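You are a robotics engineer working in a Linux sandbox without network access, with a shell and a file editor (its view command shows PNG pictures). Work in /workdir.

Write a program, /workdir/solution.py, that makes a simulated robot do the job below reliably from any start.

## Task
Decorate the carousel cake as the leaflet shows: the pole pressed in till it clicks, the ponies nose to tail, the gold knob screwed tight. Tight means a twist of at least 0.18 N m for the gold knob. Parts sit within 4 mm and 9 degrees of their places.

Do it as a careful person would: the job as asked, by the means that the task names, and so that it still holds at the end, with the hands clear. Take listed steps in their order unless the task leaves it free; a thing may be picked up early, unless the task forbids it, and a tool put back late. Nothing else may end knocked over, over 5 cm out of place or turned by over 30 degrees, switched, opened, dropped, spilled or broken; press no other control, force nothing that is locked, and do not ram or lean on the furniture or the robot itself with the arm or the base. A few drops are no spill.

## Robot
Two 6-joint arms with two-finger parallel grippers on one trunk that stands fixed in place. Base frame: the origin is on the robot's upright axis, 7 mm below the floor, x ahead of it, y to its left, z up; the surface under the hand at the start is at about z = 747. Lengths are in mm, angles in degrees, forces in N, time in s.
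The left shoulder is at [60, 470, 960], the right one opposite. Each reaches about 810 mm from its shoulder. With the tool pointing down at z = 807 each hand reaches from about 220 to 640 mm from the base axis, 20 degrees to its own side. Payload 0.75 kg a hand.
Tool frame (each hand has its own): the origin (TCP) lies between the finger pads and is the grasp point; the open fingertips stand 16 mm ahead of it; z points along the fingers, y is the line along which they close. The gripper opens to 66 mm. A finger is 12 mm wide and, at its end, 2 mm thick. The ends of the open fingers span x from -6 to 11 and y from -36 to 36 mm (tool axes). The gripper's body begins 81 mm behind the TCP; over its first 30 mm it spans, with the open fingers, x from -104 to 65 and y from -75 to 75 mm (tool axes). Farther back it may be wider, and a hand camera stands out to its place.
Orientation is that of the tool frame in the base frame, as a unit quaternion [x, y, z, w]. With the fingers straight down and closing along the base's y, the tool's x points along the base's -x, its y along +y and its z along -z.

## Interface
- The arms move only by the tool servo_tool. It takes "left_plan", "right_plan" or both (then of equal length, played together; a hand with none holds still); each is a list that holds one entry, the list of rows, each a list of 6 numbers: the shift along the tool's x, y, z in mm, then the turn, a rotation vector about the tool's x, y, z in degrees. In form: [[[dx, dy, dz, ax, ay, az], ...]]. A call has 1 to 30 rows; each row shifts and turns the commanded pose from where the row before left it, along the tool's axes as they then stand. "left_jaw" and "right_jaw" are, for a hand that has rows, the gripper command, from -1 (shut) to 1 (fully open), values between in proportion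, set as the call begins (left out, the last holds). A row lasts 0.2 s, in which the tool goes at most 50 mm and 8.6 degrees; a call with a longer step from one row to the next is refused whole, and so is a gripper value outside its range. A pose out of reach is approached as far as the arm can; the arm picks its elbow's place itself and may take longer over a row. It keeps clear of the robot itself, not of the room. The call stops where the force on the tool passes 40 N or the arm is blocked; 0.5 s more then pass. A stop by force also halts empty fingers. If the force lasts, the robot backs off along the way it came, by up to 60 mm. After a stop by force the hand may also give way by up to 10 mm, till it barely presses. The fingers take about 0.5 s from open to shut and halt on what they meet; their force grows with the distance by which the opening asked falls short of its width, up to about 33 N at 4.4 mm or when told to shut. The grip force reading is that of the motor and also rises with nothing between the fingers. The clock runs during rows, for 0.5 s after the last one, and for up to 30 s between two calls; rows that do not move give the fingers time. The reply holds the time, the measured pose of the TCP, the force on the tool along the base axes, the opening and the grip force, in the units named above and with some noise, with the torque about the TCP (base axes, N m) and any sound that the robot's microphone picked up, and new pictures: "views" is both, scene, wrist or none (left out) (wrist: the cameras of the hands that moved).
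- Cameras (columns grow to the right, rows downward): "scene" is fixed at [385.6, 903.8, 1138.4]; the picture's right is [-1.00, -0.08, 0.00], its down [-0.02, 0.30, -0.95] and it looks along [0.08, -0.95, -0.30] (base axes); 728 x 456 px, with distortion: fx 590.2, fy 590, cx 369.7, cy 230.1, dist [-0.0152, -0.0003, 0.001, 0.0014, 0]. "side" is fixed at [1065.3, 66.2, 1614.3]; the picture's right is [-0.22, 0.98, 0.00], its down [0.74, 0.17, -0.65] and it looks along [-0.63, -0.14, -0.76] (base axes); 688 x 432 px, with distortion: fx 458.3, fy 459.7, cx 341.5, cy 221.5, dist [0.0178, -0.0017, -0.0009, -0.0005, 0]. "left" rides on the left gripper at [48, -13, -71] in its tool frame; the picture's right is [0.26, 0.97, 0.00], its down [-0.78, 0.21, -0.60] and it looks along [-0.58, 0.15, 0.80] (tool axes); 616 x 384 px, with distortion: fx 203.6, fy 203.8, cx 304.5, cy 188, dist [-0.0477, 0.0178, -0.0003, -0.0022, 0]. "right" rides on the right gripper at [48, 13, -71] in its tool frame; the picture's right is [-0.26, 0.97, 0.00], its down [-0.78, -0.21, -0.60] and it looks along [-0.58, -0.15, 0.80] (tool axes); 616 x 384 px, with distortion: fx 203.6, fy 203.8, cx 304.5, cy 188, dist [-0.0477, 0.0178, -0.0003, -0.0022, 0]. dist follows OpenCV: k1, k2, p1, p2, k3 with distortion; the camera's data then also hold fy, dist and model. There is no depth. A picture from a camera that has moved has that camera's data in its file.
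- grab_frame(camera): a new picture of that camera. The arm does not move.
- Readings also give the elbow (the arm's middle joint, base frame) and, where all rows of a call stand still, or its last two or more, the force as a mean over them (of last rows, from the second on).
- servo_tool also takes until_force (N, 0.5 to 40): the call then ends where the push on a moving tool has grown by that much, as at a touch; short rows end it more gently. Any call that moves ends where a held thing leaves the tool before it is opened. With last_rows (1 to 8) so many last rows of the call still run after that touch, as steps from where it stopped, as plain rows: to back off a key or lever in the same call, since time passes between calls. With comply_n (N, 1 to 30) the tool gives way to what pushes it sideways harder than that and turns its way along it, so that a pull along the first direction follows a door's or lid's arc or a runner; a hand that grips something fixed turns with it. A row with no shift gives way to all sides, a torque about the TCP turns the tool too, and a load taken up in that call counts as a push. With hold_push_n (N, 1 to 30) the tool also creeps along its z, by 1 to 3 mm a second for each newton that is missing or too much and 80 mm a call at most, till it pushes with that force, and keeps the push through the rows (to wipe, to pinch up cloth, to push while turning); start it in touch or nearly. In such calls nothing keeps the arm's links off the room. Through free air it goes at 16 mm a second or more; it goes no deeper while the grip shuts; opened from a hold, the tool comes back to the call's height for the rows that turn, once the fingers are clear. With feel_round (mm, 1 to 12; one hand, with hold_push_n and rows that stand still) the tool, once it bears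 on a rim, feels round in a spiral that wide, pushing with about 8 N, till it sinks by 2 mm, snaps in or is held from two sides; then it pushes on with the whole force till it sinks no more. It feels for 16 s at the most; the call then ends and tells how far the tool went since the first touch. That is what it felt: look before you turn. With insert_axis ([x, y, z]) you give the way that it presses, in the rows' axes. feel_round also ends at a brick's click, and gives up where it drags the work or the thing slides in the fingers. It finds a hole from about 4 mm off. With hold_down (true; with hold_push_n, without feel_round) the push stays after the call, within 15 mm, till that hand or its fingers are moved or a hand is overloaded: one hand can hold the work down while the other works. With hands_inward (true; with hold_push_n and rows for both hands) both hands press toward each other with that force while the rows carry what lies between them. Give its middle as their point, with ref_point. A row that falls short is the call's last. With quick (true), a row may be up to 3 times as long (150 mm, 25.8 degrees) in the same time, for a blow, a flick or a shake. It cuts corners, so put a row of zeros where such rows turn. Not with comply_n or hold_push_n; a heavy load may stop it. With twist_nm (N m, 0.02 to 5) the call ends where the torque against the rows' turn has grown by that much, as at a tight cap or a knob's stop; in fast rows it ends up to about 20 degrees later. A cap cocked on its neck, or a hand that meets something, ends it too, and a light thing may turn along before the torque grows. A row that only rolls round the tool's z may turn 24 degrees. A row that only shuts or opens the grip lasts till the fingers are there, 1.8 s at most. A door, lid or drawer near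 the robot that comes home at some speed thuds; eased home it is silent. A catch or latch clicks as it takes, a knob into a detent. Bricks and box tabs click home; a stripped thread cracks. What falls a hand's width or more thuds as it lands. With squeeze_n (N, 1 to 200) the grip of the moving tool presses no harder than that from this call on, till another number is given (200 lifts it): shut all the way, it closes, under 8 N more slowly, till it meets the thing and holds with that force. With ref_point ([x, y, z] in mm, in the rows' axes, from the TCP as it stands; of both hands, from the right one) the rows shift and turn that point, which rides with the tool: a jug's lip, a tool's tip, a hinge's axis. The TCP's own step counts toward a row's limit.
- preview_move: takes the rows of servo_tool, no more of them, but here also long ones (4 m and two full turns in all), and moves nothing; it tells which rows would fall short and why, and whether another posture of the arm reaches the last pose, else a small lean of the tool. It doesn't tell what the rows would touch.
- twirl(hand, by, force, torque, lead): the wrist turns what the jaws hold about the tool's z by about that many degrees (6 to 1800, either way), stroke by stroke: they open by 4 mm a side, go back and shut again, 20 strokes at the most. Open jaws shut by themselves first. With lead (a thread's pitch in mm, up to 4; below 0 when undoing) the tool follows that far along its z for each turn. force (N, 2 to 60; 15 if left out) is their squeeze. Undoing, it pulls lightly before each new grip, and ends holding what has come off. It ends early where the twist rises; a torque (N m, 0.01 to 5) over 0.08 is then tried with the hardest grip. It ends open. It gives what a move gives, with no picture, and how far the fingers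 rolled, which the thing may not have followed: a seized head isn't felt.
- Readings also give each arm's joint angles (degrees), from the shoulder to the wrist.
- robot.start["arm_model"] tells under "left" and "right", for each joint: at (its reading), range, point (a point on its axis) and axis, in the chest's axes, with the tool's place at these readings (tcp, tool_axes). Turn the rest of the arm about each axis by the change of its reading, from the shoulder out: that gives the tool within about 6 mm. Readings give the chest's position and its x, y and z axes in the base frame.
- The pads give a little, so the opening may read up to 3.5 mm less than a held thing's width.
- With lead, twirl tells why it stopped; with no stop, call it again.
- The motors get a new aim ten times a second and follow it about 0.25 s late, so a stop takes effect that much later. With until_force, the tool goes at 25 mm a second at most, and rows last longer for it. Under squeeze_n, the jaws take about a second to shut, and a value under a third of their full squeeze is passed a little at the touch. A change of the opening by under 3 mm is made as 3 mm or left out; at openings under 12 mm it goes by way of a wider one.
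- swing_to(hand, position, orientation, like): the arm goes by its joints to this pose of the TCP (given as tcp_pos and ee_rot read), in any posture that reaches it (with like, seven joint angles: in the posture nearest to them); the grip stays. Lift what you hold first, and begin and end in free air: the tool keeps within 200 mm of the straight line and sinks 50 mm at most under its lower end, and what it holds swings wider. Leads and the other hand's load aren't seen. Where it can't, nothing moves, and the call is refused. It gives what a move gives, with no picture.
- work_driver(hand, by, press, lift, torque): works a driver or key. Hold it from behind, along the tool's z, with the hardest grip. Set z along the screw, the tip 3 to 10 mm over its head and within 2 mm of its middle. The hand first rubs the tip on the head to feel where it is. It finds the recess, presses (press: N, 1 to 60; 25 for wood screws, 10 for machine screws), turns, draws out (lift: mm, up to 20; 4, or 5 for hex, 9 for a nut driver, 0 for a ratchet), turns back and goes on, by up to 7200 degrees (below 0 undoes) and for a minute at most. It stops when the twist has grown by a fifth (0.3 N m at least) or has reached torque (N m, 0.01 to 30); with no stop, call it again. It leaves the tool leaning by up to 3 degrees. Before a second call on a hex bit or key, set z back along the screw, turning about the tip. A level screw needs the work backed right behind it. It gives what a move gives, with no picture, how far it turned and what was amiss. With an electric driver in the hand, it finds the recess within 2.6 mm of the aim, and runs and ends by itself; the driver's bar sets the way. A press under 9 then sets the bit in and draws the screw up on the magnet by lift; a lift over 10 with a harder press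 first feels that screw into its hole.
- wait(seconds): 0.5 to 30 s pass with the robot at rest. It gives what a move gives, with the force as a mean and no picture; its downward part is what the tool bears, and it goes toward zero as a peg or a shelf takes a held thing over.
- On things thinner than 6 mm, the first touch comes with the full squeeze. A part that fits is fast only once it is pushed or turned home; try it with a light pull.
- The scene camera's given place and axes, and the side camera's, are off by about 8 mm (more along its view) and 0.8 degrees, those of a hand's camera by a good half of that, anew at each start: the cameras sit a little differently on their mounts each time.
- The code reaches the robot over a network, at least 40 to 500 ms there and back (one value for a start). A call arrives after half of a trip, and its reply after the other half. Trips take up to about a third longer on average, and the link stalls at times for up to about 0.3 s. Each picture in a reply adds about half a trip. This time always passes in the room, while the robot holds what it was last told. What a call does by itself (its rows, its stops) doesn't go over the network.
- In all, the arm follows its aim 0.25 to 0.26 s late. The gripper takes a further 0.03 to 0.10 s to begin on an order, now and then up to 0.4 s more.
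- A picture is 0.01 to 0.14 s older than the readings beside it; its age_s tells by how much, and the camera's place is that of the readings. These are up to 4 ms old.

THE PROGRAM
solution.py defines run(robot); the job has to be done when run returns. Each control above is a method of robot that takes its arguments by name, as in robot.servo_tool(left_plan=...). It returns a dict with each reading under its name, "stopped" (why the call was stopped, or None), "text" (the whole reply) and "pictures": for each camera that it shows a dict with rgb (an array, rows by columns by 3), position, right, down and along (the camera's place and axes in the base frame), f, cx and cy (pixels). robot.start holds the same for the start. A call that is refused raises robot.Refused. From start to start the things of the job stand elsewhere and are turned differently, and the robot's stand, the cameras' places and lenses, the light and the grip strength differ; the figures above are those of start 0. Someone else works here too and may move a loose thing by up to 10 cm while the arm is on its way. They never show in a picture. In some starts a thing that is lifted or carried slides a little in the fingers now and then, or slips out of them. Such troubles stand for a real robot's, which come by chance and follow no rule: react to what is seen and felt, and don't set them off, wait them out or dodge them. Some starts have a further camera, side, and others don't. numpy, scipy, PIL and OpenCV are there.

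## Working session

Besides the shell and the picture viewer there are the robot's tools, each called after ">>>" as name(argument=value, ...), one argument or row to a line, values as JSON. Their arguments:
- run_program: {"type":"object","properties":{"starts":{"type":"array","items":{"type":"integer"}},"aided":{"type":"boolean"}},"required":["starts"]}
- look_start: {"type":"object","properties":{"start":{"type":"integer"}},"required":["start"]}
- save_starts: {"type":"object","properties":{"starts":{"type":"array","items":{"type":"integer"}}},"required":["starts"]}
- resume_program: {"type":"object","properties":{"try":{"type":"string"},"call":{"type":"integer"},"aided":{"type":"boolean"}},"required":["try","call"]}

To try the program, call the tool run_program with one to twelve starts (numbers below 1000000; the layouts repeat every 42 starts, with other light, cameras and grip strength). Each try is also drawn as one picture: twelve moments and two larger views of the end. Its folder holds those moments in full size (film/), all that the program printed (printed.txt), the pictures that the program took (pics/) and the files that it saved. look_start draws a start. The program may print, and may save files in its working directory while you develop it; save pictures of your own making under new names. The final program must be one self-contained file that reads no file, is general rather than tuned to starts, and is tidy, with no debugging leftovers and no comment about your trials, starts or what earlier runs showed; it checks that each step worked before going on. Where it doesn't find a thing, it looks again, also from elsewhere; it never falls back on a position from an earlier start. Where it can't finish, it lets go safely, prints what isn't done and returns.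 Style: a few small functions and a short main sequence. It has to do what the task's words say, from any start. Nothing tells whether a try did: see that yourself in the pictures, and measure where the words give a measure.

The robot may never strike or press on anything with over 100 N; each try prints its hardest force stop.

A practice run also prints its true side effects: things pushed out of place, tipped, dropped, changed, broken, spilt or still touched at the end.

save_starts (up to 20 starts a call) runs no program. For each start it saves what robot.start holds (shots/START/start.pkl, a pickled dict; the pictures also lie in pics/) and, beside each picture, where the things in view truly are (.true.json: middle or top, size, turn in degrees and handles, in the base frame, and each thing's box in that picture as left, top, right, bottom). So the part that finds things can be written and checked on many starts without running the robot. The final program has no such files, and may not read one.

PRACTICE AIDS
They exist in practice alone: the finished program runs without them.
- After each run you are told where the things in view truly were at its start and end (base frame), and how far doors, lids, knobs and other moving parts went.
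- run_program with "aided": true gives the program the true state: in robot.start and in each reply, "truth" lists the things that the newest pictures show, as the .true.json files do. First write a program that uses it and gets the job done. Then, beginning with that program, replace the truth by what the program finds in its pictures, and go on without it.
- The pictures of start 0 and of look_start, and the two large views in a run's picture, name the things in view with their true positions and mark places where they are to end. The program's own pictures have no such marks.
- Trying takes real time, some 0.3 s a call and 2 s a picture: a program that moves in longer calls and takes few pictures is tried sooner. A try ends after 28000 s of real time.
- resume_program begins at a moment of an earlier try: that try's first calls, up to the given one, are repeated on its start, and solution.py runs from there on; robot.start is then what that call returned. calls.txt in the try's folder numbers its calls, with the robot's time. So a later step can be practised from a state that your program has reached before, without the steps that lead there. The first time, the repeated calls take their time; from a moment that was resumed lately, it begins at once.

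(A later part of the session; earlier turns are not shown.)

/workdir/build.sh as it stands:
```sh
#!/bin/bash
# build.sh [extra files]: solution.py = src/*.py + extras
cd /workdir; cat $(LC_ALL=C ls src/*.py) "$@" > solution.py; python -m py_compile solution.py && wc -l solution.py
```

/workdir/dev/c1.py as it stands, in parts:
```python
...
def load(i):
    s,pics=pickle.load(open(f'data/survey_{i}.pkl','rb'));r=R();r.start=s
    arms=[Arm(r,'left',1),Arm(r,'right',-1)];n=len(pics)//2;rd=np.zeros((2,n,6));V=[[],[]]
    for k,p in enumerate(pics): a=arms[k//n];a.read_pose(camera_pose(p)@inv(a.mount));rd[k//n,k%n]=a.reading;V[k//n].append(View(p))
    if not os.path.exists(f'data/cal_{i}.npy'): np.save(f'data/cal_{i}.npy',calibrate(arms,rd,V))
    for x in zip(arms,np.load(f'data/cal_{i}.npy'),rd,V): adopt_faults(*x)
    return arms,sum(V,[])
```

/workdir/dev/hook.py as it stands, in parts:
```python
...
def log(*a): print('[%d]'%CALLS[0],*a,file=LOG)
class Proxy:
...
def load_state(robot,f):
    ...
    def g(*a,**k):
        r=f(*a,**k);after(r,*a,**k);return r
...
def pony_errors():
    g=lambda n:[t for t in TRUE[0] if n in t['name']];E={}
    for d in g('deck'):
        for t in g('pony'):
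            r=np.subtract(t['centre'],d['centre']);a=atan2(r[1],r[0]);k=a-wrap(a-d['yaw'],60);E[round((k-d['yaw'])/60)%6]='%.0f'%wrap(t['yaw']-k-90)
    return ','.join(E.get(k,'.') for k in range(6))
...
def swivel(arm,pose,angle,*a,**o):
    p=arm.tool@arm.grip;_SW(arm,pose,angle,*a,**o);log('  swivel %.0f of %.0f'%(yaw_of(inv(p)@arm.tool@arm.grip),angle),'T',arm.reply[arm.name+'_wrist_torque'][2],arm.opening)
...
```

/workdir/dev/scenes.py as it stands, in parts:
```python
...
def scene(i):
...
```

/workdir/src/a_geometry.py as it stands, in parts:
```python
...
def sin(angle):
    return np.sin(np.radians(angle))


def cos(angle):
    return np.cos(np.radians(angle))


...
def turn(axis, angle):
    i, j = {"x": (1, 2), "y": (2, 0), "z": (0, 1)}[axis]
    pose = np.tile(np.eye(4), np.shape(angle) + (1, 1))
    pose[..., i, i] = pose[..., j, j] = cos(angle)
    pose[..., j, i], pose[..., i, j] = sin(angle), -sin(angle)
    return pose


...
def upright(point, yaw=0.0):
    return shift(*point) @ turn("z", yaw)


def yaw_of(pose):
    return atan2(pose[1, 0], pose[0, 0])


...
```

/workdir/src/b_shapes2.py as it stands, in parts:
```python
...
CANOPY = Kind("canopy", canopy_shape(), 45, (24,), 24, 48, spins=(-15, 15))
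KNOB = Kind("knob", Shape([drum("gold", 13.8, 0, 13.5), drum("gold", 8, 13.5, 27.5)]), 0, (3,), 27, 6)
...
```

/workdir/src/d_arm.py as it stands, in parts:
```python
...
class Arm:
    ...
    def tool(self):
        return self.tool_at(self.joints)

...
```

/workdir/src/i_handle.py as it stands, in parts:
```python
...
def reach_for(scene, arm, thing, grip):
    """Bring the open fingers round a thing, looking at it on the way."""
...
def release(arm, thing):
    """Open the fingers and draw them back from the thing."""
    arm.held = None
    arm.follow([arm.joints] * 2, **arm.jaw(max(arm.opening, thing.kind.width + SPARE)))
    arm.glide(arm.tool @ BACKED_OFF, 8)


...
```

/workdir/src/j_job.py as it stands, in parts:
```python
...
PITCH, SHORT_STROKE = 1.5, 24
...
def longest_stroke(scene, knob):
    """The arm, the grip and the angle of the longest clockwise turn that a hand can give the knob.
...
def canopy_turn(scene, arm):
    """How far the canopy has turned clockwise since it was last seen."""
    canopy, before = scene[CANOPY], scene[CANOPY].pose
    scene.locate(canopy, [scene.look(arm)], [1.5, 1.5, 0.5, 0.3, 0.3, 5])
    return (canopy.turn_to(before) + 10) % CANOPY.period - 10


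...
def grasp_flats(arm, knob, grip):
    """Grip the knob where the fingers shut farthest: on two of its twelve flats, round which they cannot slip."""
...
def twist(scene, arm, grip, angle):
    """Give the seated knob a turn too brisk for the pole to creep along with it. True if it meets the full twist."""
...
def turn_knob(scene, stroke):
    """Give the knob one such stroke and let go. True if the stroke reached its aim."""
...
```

```bash
cd /workdir && cat dev/gain.py; python dev/gain.py '045*'; for r in 48 45 46; do grep -E "canopy turned|stroke" runs/045_start$r/log.txt | awk '$2=="stroke"{printf "|%s ",substr($3,1,1)} $2=="canopy"{if($5!=p)printf "%s ",$5;p=$5}'; echo; done
```

```text
import sys,re;sys.path.insert(0,'.')
from dev.replay import *
def phase(run,n,C,cy):
    v=view(run,n);K=fit_shape(KNOB.shape,upright(C+[0,0,35.5]),[.7,.7,.3,0,0,0],[v],[(CANOPY.shape,upright(C,cy))],740)[0];e=apply(inv(K),v.pose[:3,3]);a0=atan2(e[1],e[0])
    a,z=np.meshgrid(a0+np.arange(-45,45,.3),np.arange(16,-2,-.4));im=v.sample(v.project(apply(K,np.dstack([13.5*cos(a),13.5*sin(a),z]))))
    g=norm(ndimage.gaussian_filter1d(np.log(im[10:34]+10).mean(0),5,axis=0,order=1),axis=1);g=np.sqrt(g);g=g-np.polyval(np.polyfit(a[0]-a0,g,2),a[0]-a0);c=(g*np.hanning(len(g))*np.exp(12j*np.radians(a[0]))).mean()
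    return np.degrees(np.angle(c))/12%30
for run in sorted(glob.glob('runs/'+sys.argv[1])):
    R=[];sw=0;T=''
    for l in open(run+'/log.txt'):
        if 'swivel' in l: sw=l.split()[2];T=l.split()[-2]
        if 'locate canopy' in l: C=np.array(re.search(r'at \[(.*?)\]',l).group(1).split(),float);cy=float(l.split()[-1])
        if 'canopy turned' in l: R.append((int(l[1:l.index(']')]),C,cy,float(l.split()[3]),sw,T));sw=0
    k=[i for i,r in enumerate(R) if r[3]>1.5]
    if not k: continue
    print(run[5:],end=': ')
    for n,C,cy,t,sw,T in R[max(k[0]-1,0):]: print(('%s/c%.0f>%.0f'%(sw,t,(cy-phase(run,n,C,cy))%30)) if sw else '|%.0f'%((cy-phase(run,n,C,cy))%30),end=' ')
    print()
045_start25: -24/c-0>8 -24/c3>28 -45/c26>1 -2/c1>3 -6/c2>6 
045_start29: -24/c-0>21 -24/c2>12 -24/c14>21 -45/c29>22 -2/c1>22 -2/c0>24 
045_start42: -24/c0>15 -24/c8>1 -45/c32>28 -16/c11>2 -9/c2>2 
045_start43: |11 -23/c2>29 -45/c24>29 -45/c26>21 -5/c1>22 -5/c2>21 
045_start45: |22 -23/c3>13 -40/c17>5 -3/c1>7 
045_start46: -24/c-0>6 -24/c7>23 -45/c26>0 -5/c2>2 -3/c1>15 
045_start47: -24/c1>2 -24/c6>19 -30/c21>24 -18/c10>24 
045_start48: -24/c1>25 -24/c8>10 -45/c32>6 -45/c30>26 -2/c1>28 -3/c1>27 
-1,0,-3,0,-1,-1 |w -1,1,-3,0,-1,-1 |w |w -1,1,-4,0,-1,-1 |w |w -1,1,-4,0,-1,0 -1,1,-4,-1,-1,0 |w |w 0,1,-4,-1,-1,0 |w -1,1,-4,-1,-1,0 |w 0,1,-4,-1,-1,0 |w |w 0,1,-4,0,0,1 0,1,-4,0,0,0 |w 0,2,-5,-1,0,1 |t 0,4,-10,-2,0,0 |t 0,4,-12,-3,0,-1 |t 1,5,-13,-3,1,-1 |t 
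2,1,5,-2,-1,-1 2,1,5,-2,-1,-2 |w 2,1,5,-2,-1,-1 |w 2,1,5,-1,-1,-1 2,1,5,-2,-1,-1 |w |w |w 2,1,5,-2,-2,-1 |w 2,1,5,-2,-1,-1 2,1,6,-2,-1,-1 2,1,5,-2,-1,-1 |w 3,1,6,-2,-1,-1 2,1,6,-2,-1,-1 |w 3,0,5,-1,-1,-1 3,1,6,-1,-1,-1 |w 3,0,6,-1,-1,-1 |w 3,1,6,-1,-1,-1 |t 3,1,7,-1,-1,0 |t 
0,-3,-3,1,1,-1 |w |w |w |w 0,-3,-4,1,1,-1 0,-3,-3,1,1,0 |w 0,-4,-4,1,1,-1 |t 0,-4,-4,1,1,0 |t 0,-5,-5,1,0,0 |t 
```

```bash
cd /workdir && cat > dev/drift.py <<'E'
import pickle,sys,glob,numpy as np
w=lambda a,p=360:(a+p/2)%p-p/2
R=[]
for run in sorted(sum((glob.glob('runs/'+a) for a in sys.argv[1:]),[])):
    L=[l.split() for l in open(run+'/log.txt')];E=[];k=None
    for l in L:
        if l[1:3]==['canopy','turned'] and '.' not in l[4]: E.append([float(x) for x in l[4].split(',')])
        if l[1:4]==['stroke','wind','True']: k=len(E)-1
    if not E: continue
    T=pickle.load(open(run+'/truth_end.pkl','rb'));g=lambda n:[t for t in T if n in t['name']];d=g('deck')[0];o=''
    for t in g('pony'):
        r=np.subtract(t['centre'],d['centre']);a=np.degrees(np.arctan2(r[1],r[0]));kk=a-w(a-d['yaw'],60);i=round((kk-d['yaw'])/60)%6
        lean=np.degrees(np.arctan2(-(np.hypot(*r[:2])*np.cos(np.radians(a-kk))-54),np.hypot(*r[:2])*np.sin(np.radians(a-kk))))
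        R.append((lean,E[0][i],E[k or -1][i],w(t['yaw']-kk-90)));o+=' L%.0f:%.0f>%.0f>%.0f'%R[-1]
    print(run[5:],o)
R=np.array(R)
for lo,hi in((-180,-45),(-45,0),(0,45),(45,180)):
    m=(R[:,0]>lo)&(R[:,0]<=hi);print(lo,hi,m.sum(),'init %.1f+-%.1f wind %.1f+-%.1f twist %.1f+-%.1f end %.1f+-%.1f'%sum(((x.mean(),x.std()) for x in(R[m,1],R[m,2]-R[m,1],R[m,3]-R[m,2],R[m,3])),()))
E
python dev/drift.py '042*' '045*'
```

```text
042_start2  L28:1>0>0 L-31:2>2>3 L23:-2>-2>-2 L-20:0>0>-1 L-89:-2>-4>-4 L84:1>1>1
042_start23  L25:0>-1>-1 L35:0>1>1 L-28:1>1>1 L26:-2>-1>-1 L-24:-1>-1>-1 L19:1>3>3
042_start24  L-25:1>0>0 L-85:0>-1>-1 L-31:-3>-4>-4 L-1:2>1>1 L39:-2>-3>-3 L19:-1>-1>-1
042_start26  L-24:1>0>0 L20:-2>-2>-2 L-22:0>-1>-1 L37:-1>-1>-1 L5:1>0>0 L-36:0>0>0
042_start27  L32:0>0>0 L-6:1>0>0 L27:-2>-2>-2 L-17:1>1>2 L-26:-2>-3>-3 L29:-2>-3>-3
042_start28  L16:-1>-1>-1 L-25:-2>-2>-2 L-26:3>5>5 L-29:-1>-1>-1 L-80:-3>-4>-4 L69:1>2>2
042_start29  L-28:0>0>0 L-39:0>-1>-1 L4:2>3>3 L-26:1>1>1 L-26:-1>-1>-1 L173:0>0>0
045_start25  L-16:1>1>1 L-138:-2>-2>-3 L79:1>1>3 L-26:1>0>1 L21:2>2>4 L-17:0>0>-1
045_start29  L-29:1>2>2 L-29:3>3>4 L82:0>1>3 L-11:0>0>0 L22:-1>-1>-1 L-24:2>2>3
045_start42  L36:1>1>3 L-28:0>0>-1 L-32:1>2>0 L-21:1>2>1 L23:0>0>0 L-32:-1>-1>-2
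045_start43  L18:1>1>4 L29:-1>-2>-1 L-15:0>-1>-1 L-17:0>1>1 L84:-3>-3>-1 L-32:-2>-2>-3
045_start45  L-11:-1>-1>0 L27:5>6>7 L20:-2>-1>-1 L27:-1>-1>-1 L27:1>0>1 L-23:2>3>3
045_start46  L26:0>0>0 L88:1>1>2 L-82:1>1>0 L23:-1>0>0 L-90:-3>-3>-6 L-36:-3>-3>-6
045_start47  L21:0>-1>-1 L-88:1>0>-2 L-24:0>0>-1 L20:0>-1>-1 L-26:1>1>0 L-35:0>0>-1
045_start48  L34:-1>0>1 L-84:0>0>-3 L27:-1>0>1 L-21:-1>0>-1 L-26:-3>-4>-13 L25:0>1>5
-180 -45 8 init -1.0+-1.6 wind -0.6+-0.7 twist -1.2+-1.2 end -2.9+-1.8
-45 0 42 init 0.1+-1.5 wind -0.1+-0.7 twist -0.4+-1.6 end -0.4+-2.8
0 45 33 init -0.2+-1.5 wind 0.1+-0.8 twist 0.5+-1.0 end 0.3+-2.3
45 180 7 init 0.1+-1.4 wind 0.3+-0.5 twist 1.0+-0.9 end 1.4+-1.4
```

```bash
cd /workdir && for r in 036 037 038 039 040 041 043 044; do for d in runs/${r}_*; do echo "== $d"; awk '/^def run\(robot\)/{n++} {a[NR]=$0; if($0 ~ /^def run\(robot\)/) k=NR} END{for(i=k+3;i<=NR;i++)print a[i]}' $d/solution.py | cut -c1-220; head -c 1300 $d/printed.txt; done; done
```

```text
== runs/036_start21
    knob,canopy=scene[KNOB],scene[CANOPY];knob.pose=upright(knob.place);arm,grip,angle=longest_stroke(scene,knob)
    reach_for(scene,arm,knob,grip);pose=knob.pose=upright(knob.place);grasp(arm,knob);canopy_turn(scene,arm);tot=0;thr=0.04
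    for i in range(20):
        p=arm.tool;swivel(arm,pose,-12,push=1.5,twist_nm=thr);d=yaw_of(arm.tool@inv(p));pose=pose@turn('z',d);tot-=d
        r=arm.reply;print(CALLS[0],'thr %.2f'%thr,'tot %.0f'%tot,'T',r[arm.name+'_wrist_torque'][2],'canopy %.1f'%canopy_turn(scene,arm),r['stopped'],r.get('heard',''))
        if r['stopped']: thr+=0.04
        if thr>0.45 or tot>150: break
Traceback (most recent call last):
  File "solution.py", line 1658, in run
    reach_for(scene,arm,knob,grip);pose=knob.pose=upright(knob.place);grasp(arm,knob);canopy_turn(scene,arm);tot=0;thr=0.04
                                                                      ~~~~~^^^^^^^^^^
  File "solution.py", line 1619, in g
    r=f(*a,**k);after(r,*a,**k);return r
  File "solution.py", line 1221, in grasp
    raise Trouble(f"the fingers missed the {thing.kind.name}")
<run_path>.Trouble: the fingers missed the knob
== runs/037_start21
    for a in scene.arms: a.command=a.reading
    knob,canopy=scene[KNOB],scene[CANOPY];knob.pose=upright(knob.place);arm,grip,angle=longest_stroke(scene,knob)
    reach_for(scene,arm,knob,grip);pose=knob.pose=upright(knob.place);grasp(arm,knob);canopy_turn(scene,arm);tot=0;thr=0.04
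    for i in range(20):
        p=arm.tool;swivel(arm,pose,-12,push=1.5,twist_nm=thr);d=yaw_of(arm.tool@inv(p));pose=pose@turn('z',d);tot-=d
        r=arm.reply;print(CALLS[0],'thr %.2f'%thr,'tot %.0f'%tot,'T',r[arm.name+'_wrist_torque'][2],'canopy %.1f'%canopy_turn(scene,arm),r['stopped'],r.get('heard',''))
        if r['stopped']: thr+=0.04
        if thr>0.45 or tot>150: break
940 thr 0.04 tot 7 T -0.18 canopy 1.7 stopped in row 3 (right hand): the torque grew by the amount asked; the commanded pose is now the measured one 
942 thr 0.08 tot 18 T 0.23 canopy 4.9 None 
944 thr 0.08 tot 28 T 0.17 canopy 5.9 None 
946 thr 0.08 tot 39 T 0.18 canopy 7.8 None 
948 thr 0.08 tot 40 T -0.15 canopy 0.4 stopped in row 3 (right hand): the torque grew by the amount asked; the commanded pose is now the measured one 
950 thr 0.12 tot 41 T -0.15 canopy 1.2 stopped in row 3 (right hand): the torque grew by the amount asked; the commanded pose is now the measured one 
952 thr 0.16 tot 46 T -0.21 canopy 2.9 stopped in row 4 (right hand): the torque grew by the amount asked; the commanded pose is now the measured one 
954 thr 0.20 tot 51 T -0.19 canopy 2.5 stopped in row 3 (right hand): the torque grew by the amount asked; the commanded pose is now the measured one 
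956 thr 0.24 tot 55 T -0.17 canopy 2.2 stopped in row 4 (right hand): the torque grew by the amount asked; the commanded pose is now the measured one 
958 thr 0.28 tot 59 T -0.17 canopy 1.7 stopped in row 3 (right hand): the torque grew by the amount asked; the commanded pose is now the measured one 
960 thr 0.32 tot 65 T -0.19 canopy 2.8 stopped in row 4 (right hand): the torque grew by the amount asked; the c== runs/038_start21
    knob,canopy=scene[KNOB],scene[CANOPY];knob.pose=upright(knob.place);arm,grip,angle=longest_stroke(scene,knob);S={}
    def rep(tag):
        T=arm.reply[arm.name+'_wrist_torque'][2];c=canopy_turn(scene,arm);print(f'{CALLS[0]}:{tag} T{T} c{c:.0f};',end=' ');return T
    def take():
        reach_for(scene,arm,knob,grip);S['p']=knob.pose=upright(knob.place);grasp(arm,knob);print();rep('grip')
    def go(a):
        swivel(arm,S['p'],-a,push=1.5);S['p']=S['p']@turn('z',-a);return rep(a)
    def drop(): release(arm,knob);knob.pose=upright(knob.place)
    take();go(30);go(30)
    for i in range(10):
        if go(8)>.35: break
    arm.follow([arm.joints]*2,**arm.jaw(37));rep('open');drop();take()
    for i in range(9): go(-5)
    drop();take()
    for i in range(12):
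        if go(8)>.35: break
    for k in range(3):
        drop();take()
        for i in range(5): go(8)
    drop()

944:grip T0.02 c8; 946:30 T0.25 c8; 948:30 T0.27 c8; 950:8 T0.18 c1; 952:8 T0.3 c1; 954:8 T0.35 c3; 956:8 T0.41 c5; 958:open T-0.03 c0; 
967:grip T0.12 c0; 969:-5 T-0.21 c4; 971:-5 T-0.25 c4; 973:-5 T-0.22 c5; Traceback (most recent call last):
  File "<frozen runpy>", line 203, in _run_module_as_main
  File "<frozen runpy>", line 88, in _run_code
  File "solution.py", line 1669, in run
    for i in range(9): go(-5)
                       ~~^^^^
  File "solution.py", line 1663, in go
    swivel(arm,S['p'],-a,push=1.5);S['p']=S['p']@turn('z',-a);return rep(a)
    ~~~~~~^^^^^^^^^^^^^^^^^^^^^^^^
  File "solution.py", line 1648, in swivel
    p=arm.tool@arm.grip;_SW(arm,pose,angle,**o);log('  swivel %.0f of %.0f'%(yaw_of(inv(p)@arm.tool@arm.grip),angle),'T',arm.reply[arm.name+'_wrist_torque'][2],arm.opening)
                        ~~~^^^^^^^^^^^^^^^^^^^^
  File "solution.py", line 1235, in swivel
    arm.follow([arm.solve_nearest(tool) for tool in pose @ turn("z", angles) @ inv(arm.grip)], **options)
    ~~~~~~~~~~^^^^^^^^^^^^^^^^^^^^^^^^^^^^^^^^^^^^^^^^^^^^^^^^^^^^^^^^^^^^^^^^^^^^^^^^^^^^^^^^^^^^^^^^^^^
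  File "solution.py", line 663, in follow
    self.send([to_row(inv(== runs/039_start21
    knob,canopy=scene[KNOB],scene[CANOPY];knob.pose=upright(knob.place);arm,grip,angle=longest_stroke(scene,knob);grip=turn('z',-60)@grip
    def roll(a,step=2,**k):
        q=arm.reading[5];c=arm.command;arm.send([[0,0,0,0,0,step*np.sign(a)]]*int(abs(a)/step),**k)
        if not arm.reply['stopped']: arm.command=c+[0,0,0,0,0,a]
        if k: print('thr',k['twist_nm'],'went %.0f'%(arm.reading[5]-q),'T',arm.reply[arm.name+'_wrist_torque'][2],(arm.reply['stopped'] or '')[11:17],end='; ')
    print('air reversed',end=' ')
    for t in(.04,.1,.2): roll(-20);roll(20,twist_nm=t)
    print('\nair forward',end=' ')
    for t in(.04,.1): roll(-24);roll(4);roll(20,twist_nm=t)
    for t in(.12,.18,.22,.26,.3,.36,.44):
        reach_for(scene,arm,knob,grip);p=knob.pose=upright(knob.place);grasp(arm,knob);roll(2);canopy_turn(scene,arm);print('\nT0',arm.reply[arm.name+'_wrist_torque'][2],end=' ')
        roll(24,twist_nm=t);print('canopy %.1f'%canopy_turn(scene,arm),end='');release(arm,knob);knob.pose=p
air reversed thr 0.04 went 19 T 0.15 ; thr 0.1 went 19 T 0.12 ; thr 0.2 went 19 T 0.11 ; 
air forward thr 0.04 went 20 T 0.14 ; thr 0.1 went 20 T 0.13 ; 
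T0 0.18 thr 0.12 went 24 T 0.23 ; canopy 15.8
T0 0.2 thr 0.18 went 24 T 0.22 ; canopy 7.6
T0 0.14 thr 0.22 went 24 T 0.21 ; canopy 21.5
T0 0.15 thr 0.26 went 24 T 0.19 ; canopy 11.4
T0 0.22 thr 0.3 went 24 T 0.19 ; canopy 15.1
T0 0.27 thr 0.36 went 24 T 0.22 ; canopy 22.3
T0 0.19 thr 0.44 went 24 T 0.22 ; canopy 8.7== runs/040_start21
    knob,canopy=scene[KNOB],scene[CANOPY];knob.pose=upright(knob.place);arm,grip,angle=longest_stroke(scene,knob);grip=turn('z',-60)@grip
    T=lambda:arm.reply[arm.name+'_wrist_torque'][2]
    def roll(a,step=2,**k):
        c=arm.command;arm.send([[0,0,0,0,0,step*np.sign(a)]]*int(abs(a)/step),**k)
        if not arm.reply['stopped']: arm.command=c+[0,0,0,0,0,a]
    def tr(): return ' '.join('%s %.0f'%(x['name'].split()[-1],x['yaw']) for x in TRUE[0] if x['name'].split()[-1] in('deck','cake','canopy'))
    still=0
    for a,step in [(24,4)]*2+[(24,8)]*4+[(24,12)]*3+[(24,24)]*2+[(-24,8)]*14:
        reach_for(scene,arm,knob,grip);p=knob.pose=upright(knob.place);grasp(arm,knob);c0=canopy_turn(scene,arm);o=arm.opening
        roll(a,step);print(a,step,'T',T(),'F',arm.reply[arm.name+'_force'][:2],o,arm.opening,'canopy %.0f+%.0f'%(c0,canopy_turn(scene,arm)),tr());release(arm,knob);knob.pose=p
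24 4 T 0.33 F [-6.4, -8.1] 25.5 25.5 canopy 8+6 cake -89 deck -72 canopy -142
24 4 T 0.35 F [15.3, 16.5] 26.9 25.2 canopy 0+6 cake -89 deck -78 canopy -148
24 8 T 0.17 F [-15.0, -14.3] 26.9 25.5 canopy 0+3 cake -90 deck -81 canopy -151
24 8 T 0.18 F [-4.8, -6.2] 26.6 26.2 canopy 0+5 cake -90 deck -86 canopy -156
24 8 T 0.25 F [3.2, 3.5] 26.2 26.9 canopy 0+7 cake -90 deck -93 canopy -163
24 8 T 0.49 F [9.0, 8.8] 24.8 25.2 canopy 0+10 cake -90 deck -102 canopy -173
24 12 T 0.33 F [5.1, 6.2] 26.9 25.5 canopy 0+3 cake -91 deck -105 canopy -176
24 12 T 0.26 F [3.1, 1.7] 26.9 25.5 canopy 0+3 cake -91 deck -108 canopy -178
24 12 T 0.27 F [13.7, 14.2] 26.6 26.2 canopy 0+4 cake -91 deck -112 canopy 178
24 24 T 0.29 F [5.2, 5.5] 26.6 26.6 canopy 0+3 cake -91 deck -115 canopy 175
24 24 T 0.29 F [1.0, 1.0] 26.2 26.6 canopy 0+2 cake -91 deck -117 canopy 172
-24 8 T -0.39 F [8.9, 11.8] 26.2 25.9 canopy 0+8 cake -91 deck -109 canopy -180
-24 8 T -0.2 F [8.6, 8.8] 26.6 24.8 canopy 0+6 cake -91 deck -104 canopy -174
-24 8 T -0.1 F [-3.5, -5.2] 26.9 25.5 canopy 0+5 cake -91 deck -99 canopy -169
-24 8 T -0.19 F [8.6, 9.5] 26.6 26.2 canopy 0+7 cake -91 deck -93 canopy -163
-24 8 T -0.28 F [13.8, 15.7] 26.2 26.2 canopy 0+8 cake -91 deck -85 canopy -155
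-24 8 T -0.2 F [12.5, 14.5] 26.6 25.5 canopy 0+4== runs/041_start21
    knob,canopy=scene[KNOB],scene[CANOPY];knob.pose=upright(knob.place);arm,grip,angle=longest_stroke(scene,knob)
    T=lambda:arm.reply[arm.name+'_wrist_torque'][2]
    for a,step,thr in [(30,4,.2)]*5+[(30,7,.2)]*3+[(30,2.5,.2)]*3:
        reach_for(scene,arm,knob,grip);p=knob.pose=upright(knob.place);grasp(arm,knob);c0=canopy_turn(scene,arm);o=arm.opening;t0=T();e0=pony_errors()
        angles = np.linspace(0, -a, int(a / step) + 2)[1:]
        arm.follow([arm.solve_nearest(tool) for tool in p @ turn("z", angles) @ inv(arm.grip)], push=1.5,twist_nm=thr)
        print(step,'went %.0f'%yaw_of(inv(p)@arm.tool@arm.grip),'STOP'*bool(arm.reply['stopped']),'T',t0,T(),o,arm.opening,'canopy %.0f+%.0f'%(c0,canopy_turn(scene,arm)),e0,pony_errors());release(arm,knob);knob.pose=p
4 went -29  T 0.07 0.2 26.2 24.8 canopy 8+13 -1,3,3,.,4,-1 -1,3,3,.,4,-1
4 went -30  T 0.1 0.26 26.6 26.6 canopy 0+19 -1,3,3,.,3,-1 -1,4,4,.,5,0
4 went -25 STOP T -0.07 -0.18 26.6 25.2 canopy 0+12 -1,4,4,.,5,0 -2,3,3,.,4,-1
4 went -29  T 0.11 0.21 26.9 26.9 canopy 0+21 -1,4,4,.,5,0 -1,5,5,.,8,0
4 went -17 STOP T -0.16 -0.21 25.5 25.5 canopy 0+13 -1,5,5,.,8,0 -2,5,6,.,9,1
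7 went -22 STOP T 0.02 -0.22 26.6 24.8 canopy 0+4 -2,5,6,.,9,1 -3,6,6,.,10,1
7 went -30  T -0.05 0.14 26.9 25.2 canopy 0+10 -3,6,6,.,11,1 -4,7,7,.,14,1
7 went -3 STOP T -0.03 -0.19 26.6 26.6 canopy 0+1 -4,7,7,.,14,1 -5,8,8,.,15,1
2.5 went -2 STOP T 0.06 -0.17 26.6 26.2 canopy 0+2 -5,8,8,.,15,1 -5,9,9,.,15,2
2.5 went -2 STOP T 0.07 -0.13 26.2 26.2 canopy 0+3 -5,9,9,.,15,2 -5,9,9,.,15,2
2.5 went -4 STOP T 0.14 -0.12 25.5 25.5 canopy 0+4 -5,9,9,.,15,2 -5,10,10,.,16,2
== runs/043_start21
    knob,canopy=scene[KNOB],scene[CANOPY];knob.pose=upright(knob.place);arm,grip,angle=longest_stroke(scene,knob);grip=turn('z',-60)@grip
    T=lambda:arm.reply[arm.name+'_wrist_torque'][2]
    def W(s): arm.note(robot.wait(seconds=s));return T()
    still=0
    for a in [24]*14+[-24]*20:
        reach_for(scene,arm,knob,grip);p=knob.pose=upright(knob.place);grasp(arm,knob);canopy_turn(scene,arm);y=yaw_of(canopy.pose)
        swivel(arm,p,-a,2,push=1.5);t=T(),W(.5),W(1);canopy_turn(scene,arm);c=(np.sign(a)*(y-yaw_of(canopy.pose))+10)%45-10
        print(a,t,'c%.0f'%c,arm.heard,end='; ');release(arm,knob);knob.pose=p
        still=still+1 if abs(c)<.7 else 0
        if still>1: break
24 (0.2, 0.21, 0.15) c11 ; 24 (0.17, 0.07, 0.09) c15 ; 24 (0.19, 0.16, 0.15) c21 ; 24 (0.11, 0.15, 0.07) c13 ; 24 (0.17, 0.1, 0.09) c12 ; 24 (0.23, 0.16, 0.17) c22 ; 24 (0.18, 0.14, 0.16) c9 ; 24 (0.2, 0.2, 0.15) c18 ; 24 (0.19, 0.19, 0.12) c23 ; 24 (0.19, 0.15, 0.2) c18 ; 24 (0.16, 0.18, 0.17) c20 ; 24 (0.09, 0.07, 0.08) c11 ; 24 (0.2, 0.13, 0.11) c19 ; 24 (0.26, 0.16, 0.16) c15 ; -24 (-0.21, -0.17, -0.18) c19 ; -24 (-0.21, -0.14, -0.18) c18 ; -24 (-0.14, -0.09, -0.07) c16 ; -24 (-0.29, -0.17, -0.17) c17 ; -24 (-0.18, -0.1, -0.11) c10 ; -24 (-0.14, -0.11, -0.06) c13 ; -24 (-0.18, -0.15, -0.18) c6 ; -24 (-0.13, -0.16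, -0.16) c0 ; -24 (-0.14, -0.08, -0.13) c0 ; == runs/044_start21
    knob,canopy=scene[KNOB],scene[CANOPY];knob.pose=upright(knob.place);arm,grip,angle=longest_stroke(scene,knob);grip=turn('z',-60)@grip
    T=lambda:arm.reply[arm.name+'_wrist_torque'][2]
    for a,step,thr in [(45,5,.26),(45,5,.26),(-45,8,5),(45,4,.22),(45,4,.3),(-45,8,5),(50,6,.26),(30,6,.36),(30,6,.46),(30,8,.6)]:
        reach_for(scene,arm,knob,grip);p=knob.pose=upright(knob.place);grasp_flats(arm,knob,grip);canopy_turn(scene,arm);t0=T()
        swivel(arm,p,-a,step,push=1.5,twist_nm=thr)
        print(a,step,thr,'went %.0f'%yaw_of(inv(p)@arm.tool@arm.grip),'STOP'*bool(arm.reply['stopped']),'T',t0,T(),arm.opening,'c%.0f'%canopy_turn(scene,arm),arm.heard,pony_errors());release(arm,knob);knob.pose=p
[25.5 26.6 26.9] -1 25.9 45 5 0.26 went -29 STOP T -0.1 -0.16 25.9 c13  -1,3,4,.,4,-1
[26.9 26.6 25.5] -19 25.5 45 5 0.26 went -15 STOP T -0.16 -0.22 25.5 c10  -2,3,3,.,4,-1
[26.2 26.9 26.6] -28 25.9 -45 8 5 went 44  T 0.13 -0.11 25.9 c-4  -2,4,4,.,5,-1
[26.2 26.9 26.6] -28 25.9 45 4 0.22 went -45  T 0.14 0.28 25.2 c7  -2,4,4,.,6,0
[26.6 26.9 26.2] -22 25.9 45 4 0.3 went -45  T 0.01 0.27 25.2 c30  -3,4,4,.,6,-1
[26.9 26.2 25.5] -18 25.9 -45 8 5 went 45  T -0.1 -0.15 25.9 c-4  -3,5,5,.,7,0
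[26.9 26.2 25.5] -18 25.5 50 6 0.26 went -49  T -0.13 0.27 25.5 c16  -4,4,4,.,8,0
[26.9 26.6 25.5] -19 25.9 30 6 0.36 went -29  T -0.19 0.32 25.5 c14  -5,5,5,.,10,0
[25.2 26.2 26.9] -2 25.5 30 6 0.46 went -29  T 0.08 0.16 25.5 c21  -8,7,7,.,15,1
[26.6 26.9 25.9] -21 25.9 30 8 0.6 went -29  T -0.05 0.18 25.5 c14  -14,12,12,.,15,4
```

```bash
cd /workdir && ./lg '045_start48' 895 935 'glide|settle' | cut -c1-130; cat > dev/e12.py <<'E'

PLAN=eval(open('/workdir/tmp/plan.txt').read())
def run(robot):
    robot=Proxy(robot);scene=load_state(robot,PLAN[0])
    for a in scene.arms: a.command=a.command
    knob,canopy=scene[KNOB],scene[CANOPY];knob.pose=upright(knob.place);arm,grip,angle=longest_stroke(scene,knob);grip=turn('z',(75-angle)/2)@grip
    T=lambda:arm.reply[arm.name+'_wrist_torque'][2]
    F=lambda:np.round(arm.reply[arm.name+'_force'])
    for a,step,thr,push in PLAN[1:]:
        reach_for(scene,arm,knob,grip);e=pony_errors();p=knob.pose=upright(knob.place);grasp_flats(arm,knob,grip);print(e,'flats c%.0f'%canopy_turn(scene,arm),pony_errors(),T(),F(),arm.opening)
        swivel(arm,p,-a,step,push=push,twist_nm=thr)
        print('  ',a,step,thr,push,'went %.0f'%yaw_of(inv(p)@arm.tool@arm.grip),'STOP'*bool(arm.reply['stopped']),'T',T(),F(),arm.opening,'c%.0f'%canopy_turn(scene,arm),arm.heard,pony_errors());release(arm,knob);knob.pose=p
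E
ls runs/045_start48/state_9*
```

```text
[898] grasp opening 25.5
[899] locate canopy 1 seen 0.9 d [0.2 -0.9 0.3] dtilt 0.4 at [467.2 -27.4 923.3] tilt 0.2 yaw -119.2
[899] canopy turned -0.1 0,1,-4,-1,-1,0
[900] swivel -24 of -24 T 0.1 25.5
[901] locate canopy 1 seen 0.9 d [-1.0 -0.6 -0.1] dtilt 0.3 at [466.2 -28.0 923.2] tilt 0.1 yaw -120.0
[901] canopy turned 0.8 0,1,-4,0,0,1
[902] DECK truly -59
[902] swivel -24 of -24 T 0.2 25.5
[903] locate canopy 1 seen 0.9 d [0.2 -0.1 -0.3] dtilt 0.0 at [466.4 -28.2 922.9] tilt 0.1 yaw -128.1
[903] canopy turned 8.1 0,1,-4,0,0,0
[905] stroke wind True
[905] STROKE right lean 42 135.0
[907] locate knob 1 seen 0.8 d [-0.3 0.7 -0.5] dtilt 0.3 at [467.6 -26.8 958.2] tilt 0.3 yaw -0.0
[914] grasp opening 26.6
[919] grasp opening 26.0
[922] grasp opening 25.3
[926] grasp opening 25.5
[927] DECK truly -90
[927] swivel -45 of -45 T 0.3 25.3
[928] locate canopy 1 seen 0.9 d [0.5 0.5 0.1] dtilt 0.1 at [466.9 -27.6 923.1] tilt 0.2 yaw -114.7
[928] canopy turned 31.6 0,2,-5,-1,0,1
[930] stroke twist False
[930] STROKE right lean 42 135.0
[932] locate knob 1 seen 0.8 d [-0.5 -0.6 -0.4] dtilt 0.4 at [467.7 -27.4 958.3] tilt 0.4 yaw -0.0
runs/045_start48/state_905.pkl
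```

```bash
cd /workdir && cat > dev/e12.py <<'E'

PLAN=eval(open('/workdir/tmp/plan.txt').read())
def run(robot):
    robot=Proxy(robot);scene=load_state(robot,PLAN[0])
    knob,canopy=scene[KNOB],scene[CANOPY];knob.pose=upright(knob.place);arm,grip,angle=longest_stroke(scene,knob);grip=turn('z',min(0,(130-angle)/2))@grip
    T=lambda:arm.reply[arm.name+'_wrist_torque'][2]
    F=lambda:np.round(arm.reply[arm.name+'_force'])
    C=lambda:[t['centre'][:2] for t in TRUE[0] if 'cake' in t['name']]
    for strokes in PLAN[1:]:
        g=grip if strokes[0][0]>0 else turn('z',-90)@grip
        reach_for(scene,arm,knob,g);e=pony_errors();p=knob.pose=upright(knob.place);grasp_flats(arm,knob,g);print(e,'flats c%.0f'%canopy_turn(scene,arm),pony_errors(),T(),F(),arm.opening,C());q=p
        for a,step,thr,push in strokes:
            swivel(arm,q,-a,step,push=push,twist_nm=thr);d=yaw_of(inv(q)@arm.tool@arm.grip);q=q@turn('z',d)
            print('  ',a,step,thr,push,'went %.0f'%d,'STOP'*bool(arm.reply['stopped']),'T',T(),F(),arm.opening,'c%.0f'%canopy_turn(scene,arm),arm.heard,pony_errors())
        release(arm,knob);knob.pose=p
E
echo "['/workdir/runs/045_start48/state_905.pkl',[(14,5,.26,1.5)]*8,[(-9,5,5,1.5)]*9]" > tmp/plan.txt; ./build.sh dev/hook.py dev/e12.py; sed -n '904,906p' runs/045_start48/calls.txt | cut -c1-100
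```

```text
1753 solution.py
904 1454.9 s servo_tool
905 1456.7 s servo_tool
906 1459.5 s servo_tool
```

>>> resume_program(
  try="045_start48",
  call=905,
  aided=true,
)

```text
start 48: the program ran to its end; ended at 1535 s after 84 calls; force stops 0; side effects: none; picture: runs/046_start48/film.png
truly, at the start (base frame, mm): carousel ring cake middle [492.0, -25.0, 779.0], turned -90.0 degrees; carousel deck middle [644.0, 229.0, 743.0], turned -85.0 degrees; carousel barrel middle [643.0, -501.0, 770.0], turned 147.0 degrees; white sugar pony middle [580.0, -254.0, 779.0], turned -93.0 degrees; pink sugar pony middle [520.0, -329.0, 779.0], turned -93.0 degrees; white sugar pony middle [572.0, -410.0, 779.0], turned -93.0 degrees; pink sugar pony middle [576.0, -332.0, 779.0], turned -93.0 degrees; white sugar pony middle [517.0, -407.0, 779.0], turned -93.0 degrees; pink sugar pony middle [524.0, -251.0, 779.0], turned -93.0 degrees; striped canopy middle [365.0, 235.0, 752.0], turned -85.0 degrees; blue flag middle [533.0, 377.0, 766.0], turned -74.0 degrees; pink meringue middle [459.0, -467.0, 749.0], turned -60.0 degrees; yellow meringue middle [363.0, -285.0, 749.0], turned -7.0 degrees; pink meringue middle [365.0, -367.0, 749.0], turned 174.0 degrees; yellow meringue middle [310.0, -213.0, 749.0], turned 48.0 degrees; pink meringue middle [451.0, -412.0, 749.0], turned 126.0 degrees
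truly, at the end (base frame, mm): carousel ring cake middle [458.0, -32.0, 779.0], turned -83.0 degrees; carousel deck middle [458.0, -32.0, 845.0], turned -59.0 degrees; carousel barrel middle [458.0, -32.0, 888.0], turned -167.0 degrees; white sugar pony middle [489.0, -74.0, 880.0], turned 31.0 degrees; pink sugar pony middle [427.0, 18.0, 880.0], turned -152.0 degrees; white sugar pony middle [406.0, -37.0, 880.0], turned -89.0 degrees; pink sugar pony middle [435.0, -83.0, 880.0], turned -30.0 degrees; white sugar pony middle [481.0, 20.0, 880.0], turned 141.0 degrees; pink sugar pony middle [509.0, -26.0, 880.0], turned 95.0 degrees; striped canopy middle [457.0, -32.0, 942.0], turned 164.0 degrees; blue flag middle [533.0, 377.0, 766.0], turned -74.0 degrees; pink meringue middle [398.0, 76.0, 761.0], turned -16.0 degrees; yellow meringue middle [576.0, -65.0, 761.0], turned 14.0 degrees; pink meringue middle [565.0, 28.0, 761.0], turned -29.0 degrees; yellow meringue middle [424.0, -150.0, 761.0], turned -39.0 degrees; pink meringue middle [517.0, -139.0, 761.0], turned -9.0 degrees
0,1,-4,0,0,0 flats c-0 0,1,-4,0,0,0 -0.02 [-15. -10.   0.] 25.5 [[463.0, -33.0]]
   14 5 0.26 1.5 went -12 STOP T -0.24 [-11.  -6.  -1.] 25.5 c6  0,1,-5,-1,-1,0
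   14 5 0.26 1.5 went -11 STOP T -0.3 [-7. -4. -0.] 25.5 c7  0,1,-6,-1,-1,0
   14 5 0.26 1.5 went -3 STOP T -0.37 [-9. -5. -1.] 25.5 c0  0,2,-6,-1,0,0
   14 5 0.26 1.5 went -2 STOP T -0.25 [-9. -6. -1.] 25.5 c0  0,2,-6,-1,0,0
   14 5 0.26 1.5 went -2 STOP T -0.26 [-8. -6. -0.] 25.5 c1  0,2,-7,-1,0,0
   14 5 0.26 1.5 went -3 STOP T -0.2 [-8. -6. -0.] 25.5 c2  0,3,-7,-1,0,0
   14 5 0.26 1.5 went -2 STOP T -0.26 [-8. -6. -1.] 25.5 c2  0,2,-8,-2,0,-1
   14 5 0.26 1.5 went -2 STOP T -0.28 [-8. -6. -2.] 25.5 c1  1,3,-8,-2,1,0
0,2,-9,-3,0,-1 flats c0 1,4,-8,-2,1,0 0.08 [ -8. -15.   0.] 25.7 [[458.0, -32.0]]
   -9 5 5 1.5 went 8  T -0.25 [ 7. 15.  1.] 26.0 c-5  0,4,-9,-3,0,-1
   -9 5 5 1.5 went 8  T -0.39 [ 8. 14.  1.] 26.0 c-4  0,4,-10,-3,1,-1
   -9 5 5 1.5 went 8  T -0.18 [ 8. 13.  0.] 26.0 c-3  1,4,-9,-2,1,0
   -9 5 5 1.5 went 8  T -0.27 [ 8. 13.  1.] 26.0 c-3  1,4,-10,-3,1,0
   -9 5 5 1.5 went 8  T -0.2 [ 8. 13.  0.] 26.0 c-2  0,4,-10,-3,1,-1
   -9 5 5 1.5 went 8  T -0.17 [ 8. 13.  0.] 26.0 c-1  0,4,-10,-3,1,-1
   -9 5 5 1.5 went 8  T -0.1 [ 9. 12.  1.] 26.0 c-1  0,4,-11,-3,0,-1
   -9 5 5 1.5 went 9  T -0.09 [-2.  0. -1.] 26.0 c-0  0,4,-10,-3,0,-1
   -9 5 5 1.5 went 9  T -0.18 [-5. -3. -0.] 25.7 c-0  0,4,-10,-3,0,-1
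```

```bash
cd /workdir && cat > tmp/edit.py <<'E'
import sys;sys.path.insert(0,'.')
from dev.ed import sub
sub('src/j_*','''    """Give the seated knob a turn too brisk for the pole to creep along with it. True if it meets the full twist."""
''','''    """Give the seated knob a brisk turn. True if it is tight: it stops the hand, or the pole slips round with it."""
''')
sub('src/j_*','''    swivel(arm, pose, -45, 5, push=1.5, twist_nm=TIGHT)
    canopy_turn(scene, arm)
    return bool(arm.reply["stopped"])
''','''    canopy_turn(scene, arm)
    swivel(arm, pose, -45, 5, push=1.5, twist_nm=2 * TIGHT)
    return 17 < canopy_turn(scene, arm) % CANOPY.period < 43 or bool(arm.reply["stopped"])
''')
sub('src/j_*','twist_nm=FIRM','twist_nm=TIGHT')
sub('src/j_*','''PITCH, SHORT_STROKE = 1.5, 24
FIRM, TIGHT = 0.2, 0.26     # twists on the knob (N m) as they are read, with the joints' friction''','PITCH, TIGHT, SHORT_STROKE = 1.5, 0.22, 24')
sub('src/j_*','''    """Twist the knob till it has stopped the hand twice."""
    stops = 0
    for _ in range(4):
        stops += turn_knob(scene, twist)
        if stops == 2:
            break
    if not stops:
        print("The knob may not be tight: the hand never felt the twist asked for.")
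''','''    if not any(turn_knob(scene, twist) for _ in range(4)):
        print("The knob may not be tight.")
''')
E
python tmp/edit.py && ./build.sh dev/hook.py; grep -c "torque grew" runs/045*/log.txt; for r in 29 42 47; do grep -n TROUBLE runs/045_start$r/log.txt; done
```

```text
1731 solution.py
runs/045_start25/log.txt:2
runs/045_start29/log.txt:2
runs/045_start42/log.txt:2
runs/045_start43/log.txt:2
runs/045_start45/log.txt:2
runs/045_start46/log.txt:2
runs/045_start47/log.txt:2
runs/045_start48/log.txt:2
247:[337] TROUBLE the yellow meringue is not where it should be
452:[584] TROUBLE the pink pony does not go into its place
401:[535] TROUBLE the white pony does not go into its place
158:[197] TROUBLE the pink meringue is not where it should be
181:[241] TROUBLE the pink meringue is not where it should be
408:[523] TROUBLE the barrel does not go into its place
434:[579] TROUBLE the pink meringue is not where it should be
```

```bash
cd /workdir && ./lg 045_start29 562 585 | tail -22; echo; ./lg 045_start42 515 536 | tail -20; echo; ./lg 045_start47 490 524 | grep -v "push" | tail -28
```

```text
[564] locate pink pony 1 seen 0.8 d [-0.1 -0.3 0.1] dtilt 0.4 at [543.5 -300.3 755.6] tilt 3.5 yaw -89.8
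[566] settle 2.5 calls 2 err [0.7 2.0 -0.5]
[569] settle 1 calls 3 err [0.0 0.0 -1.0]
[570] grasp opening 3.6
[571] glide {} err [-3.0 0.7 -2.7] F [0.0, 1.0, -6.5] open 3.6
[576] settle 3 calls 4 err [-0.2 -0.7 -2.1]
[577] locate pink pony 1 seen 0.6 d [-3.1 -2.4 -0.8] dtilt 2.2 at [456.1 48.5 877.3] tilt 2.4 yaw -151.2
[577] locate deck 1 seen 0.9 d [-0.1 1.7 -0.1] dtilt 0.2 at [485.4 5.4 851.7] tilt 0.3 yaw -1.3
[578] settle 0.9 calls 1 err [0.2 0.4 0.1]
[579] glide {'push': 0.5} err [0.6 3.6 7.6] F [1.7, 2.4, 5.8] open 3.6
[580] glide {'push': 1.5} err [1.5 4.1 6.5] F [5.1, 5.6, 7.3] open 3.6
[581] glide {'push': 2.5} err [0.0 3.1 5.7] F [-3.4, -4.5, 4.1] open 3.6
[582] glide {'push': 4} err [-0.4 2.6 5.6] F [-4.2, -6.2, 6.3] open 3.6
[583] glide {'push': 5.5} err [-0.7 2.5 5.3] F [-4.5, -3.4, 8.3] open 3.6
[584] glide {} err [-0.1 -0.7 -7.3] F [1.6, 2.2, -5.5] open 3.6
[584] TROUBLE the pink pony does not go into its place
[585] glide {} err [0.1 0.3 -2.4] F [-0.4, -0.6, -6.1] open 3.6

[515] settle 1 calls 2 err [-0.3 0.7 -0.9]
[516] grasp opening 3.6
[517] glide {} err [-1.4 0.1 -1.4] F [0.4, -0.1, -5.4] open 3.6
[521] settle 3 calls 2 err [2.1 -0.8 -1.9]
[522] locate white pony 1 seen 0.6 d [-1.1 -2.3 -1.6] dtilt 0.7 at [461.0 41.3 878.9] tilt 0.3 yaw 164.1
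[522] locate deck 1 seen 0.8 d [0.3 0.1 -0.6] dtilt 0.8 at [430.9 0.5 851.4] tilt 0.2 yaw -4.2
[529] settle 0.9 calls 7 err [0.6 0.0 0.9]
[530] glide {'push': 0.5} err [2.5 2.4 6.5] F [9.1, 12.0, 8.8] open 3.7
[531] glide {'push': 1.5} err [2.4 2.6 6.5] F [-8.9, -11.5, 2.9] open 3.7
[532] glide {'push': 2.5} err [2.8 2.4 5.6] F [8.1, 9.8, 10.6] open 3.7
[533] glide {'push': 4} err [3.0 2.2 5.4] F [6.1, 7.4, 11.9] open 3.7
[534] glide {'push': 5.5} err [3.1 1.7 5.1] F [-1.0, -1.4, 8.2] open 3.7
[535] glide {} err [-0.6 -0.1 -1.1] F [-7.6, -10.3, -4.1] open 3.7
[535] TROUBLE the white pony does not go into its place
[536] glide {} err [1.2 -0.1 -0.3] F [-12.6, -15.9, -5.0] open 3.7

[494] glide {} err [-0.4 -0.1 -2.5] F [-11.9, -10.8, -7.0] open 27.6
[494] settle 3 calls 0 err [1.5 1.7 -1.9]
[495] locate barrel 1 seen 0.9 d [-2.6 -3.0 0.6] dtilt 4.1 at [457.6 -92.4 978.6] tilt 4.1 yaw 134.4
[495] locate pole 1 seen 0.9 d [-0.1 0.2 0.] dtilt 0.2 at [455.7 -92.8 797.7] tilt 1.1 yaw -8.2
[500] settle 0.9 calls 5 err [0.4 -0.3 0.8]
[506] glide {} err [-0.4 -0.6 2.9] F [-10.3, -10.5, -5.7] open 27.4
[506] settle 3 calls 0 err [1.2 0.6 4.2]
[507] locate barrel 1 seen 0.9 d [-1.0 -1.4 0.2] dtilt 1.7 at [459.1 -92.0 984.2] tilt 1.5 yaw 134.5
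[507] locate pole 1 seen 0.8 d [0.2 -0.3 0.] dtilt 0.8 at [456.0 -93.1 797.7] tilt 1.8 yaw -8.2
[508] settle 0.9 calls 1 err [0.7 -0.0 0.8]
[514] glide {} err [-0.2 -0.3 1.5] F [-9.5, -10.1, -5.6] open 27.2
[514] settle 3 calls 0 err [1.6 2.1 2.2]
[515] locate barrel 1 seen 0.9 d [-2.1 -2.7 0.2] dtilt 3.5 at [460.1 -89.6 982.4] tilt 3.9 yaw 134.3
[515] locate pole 1 seen 0.8 d [-0.2 0.2 0.] dtilt 0.4 at [455.7 -92.9 797.7] tilt 2.1 yaw -8.2
[517] settle 0.9 calls 2 err [-0.5 0.4 -0.3]
[523] glide {} err [1.0 -0.3 1.8] F [-8.4, -8.4, -5.2] open 27.2
[523] TROUBLE the barrel does not go into its place
[524] glide {} err [1.3 0.3 -1.3] F [-10.6, -10.9, -6.4] open 27.2
```

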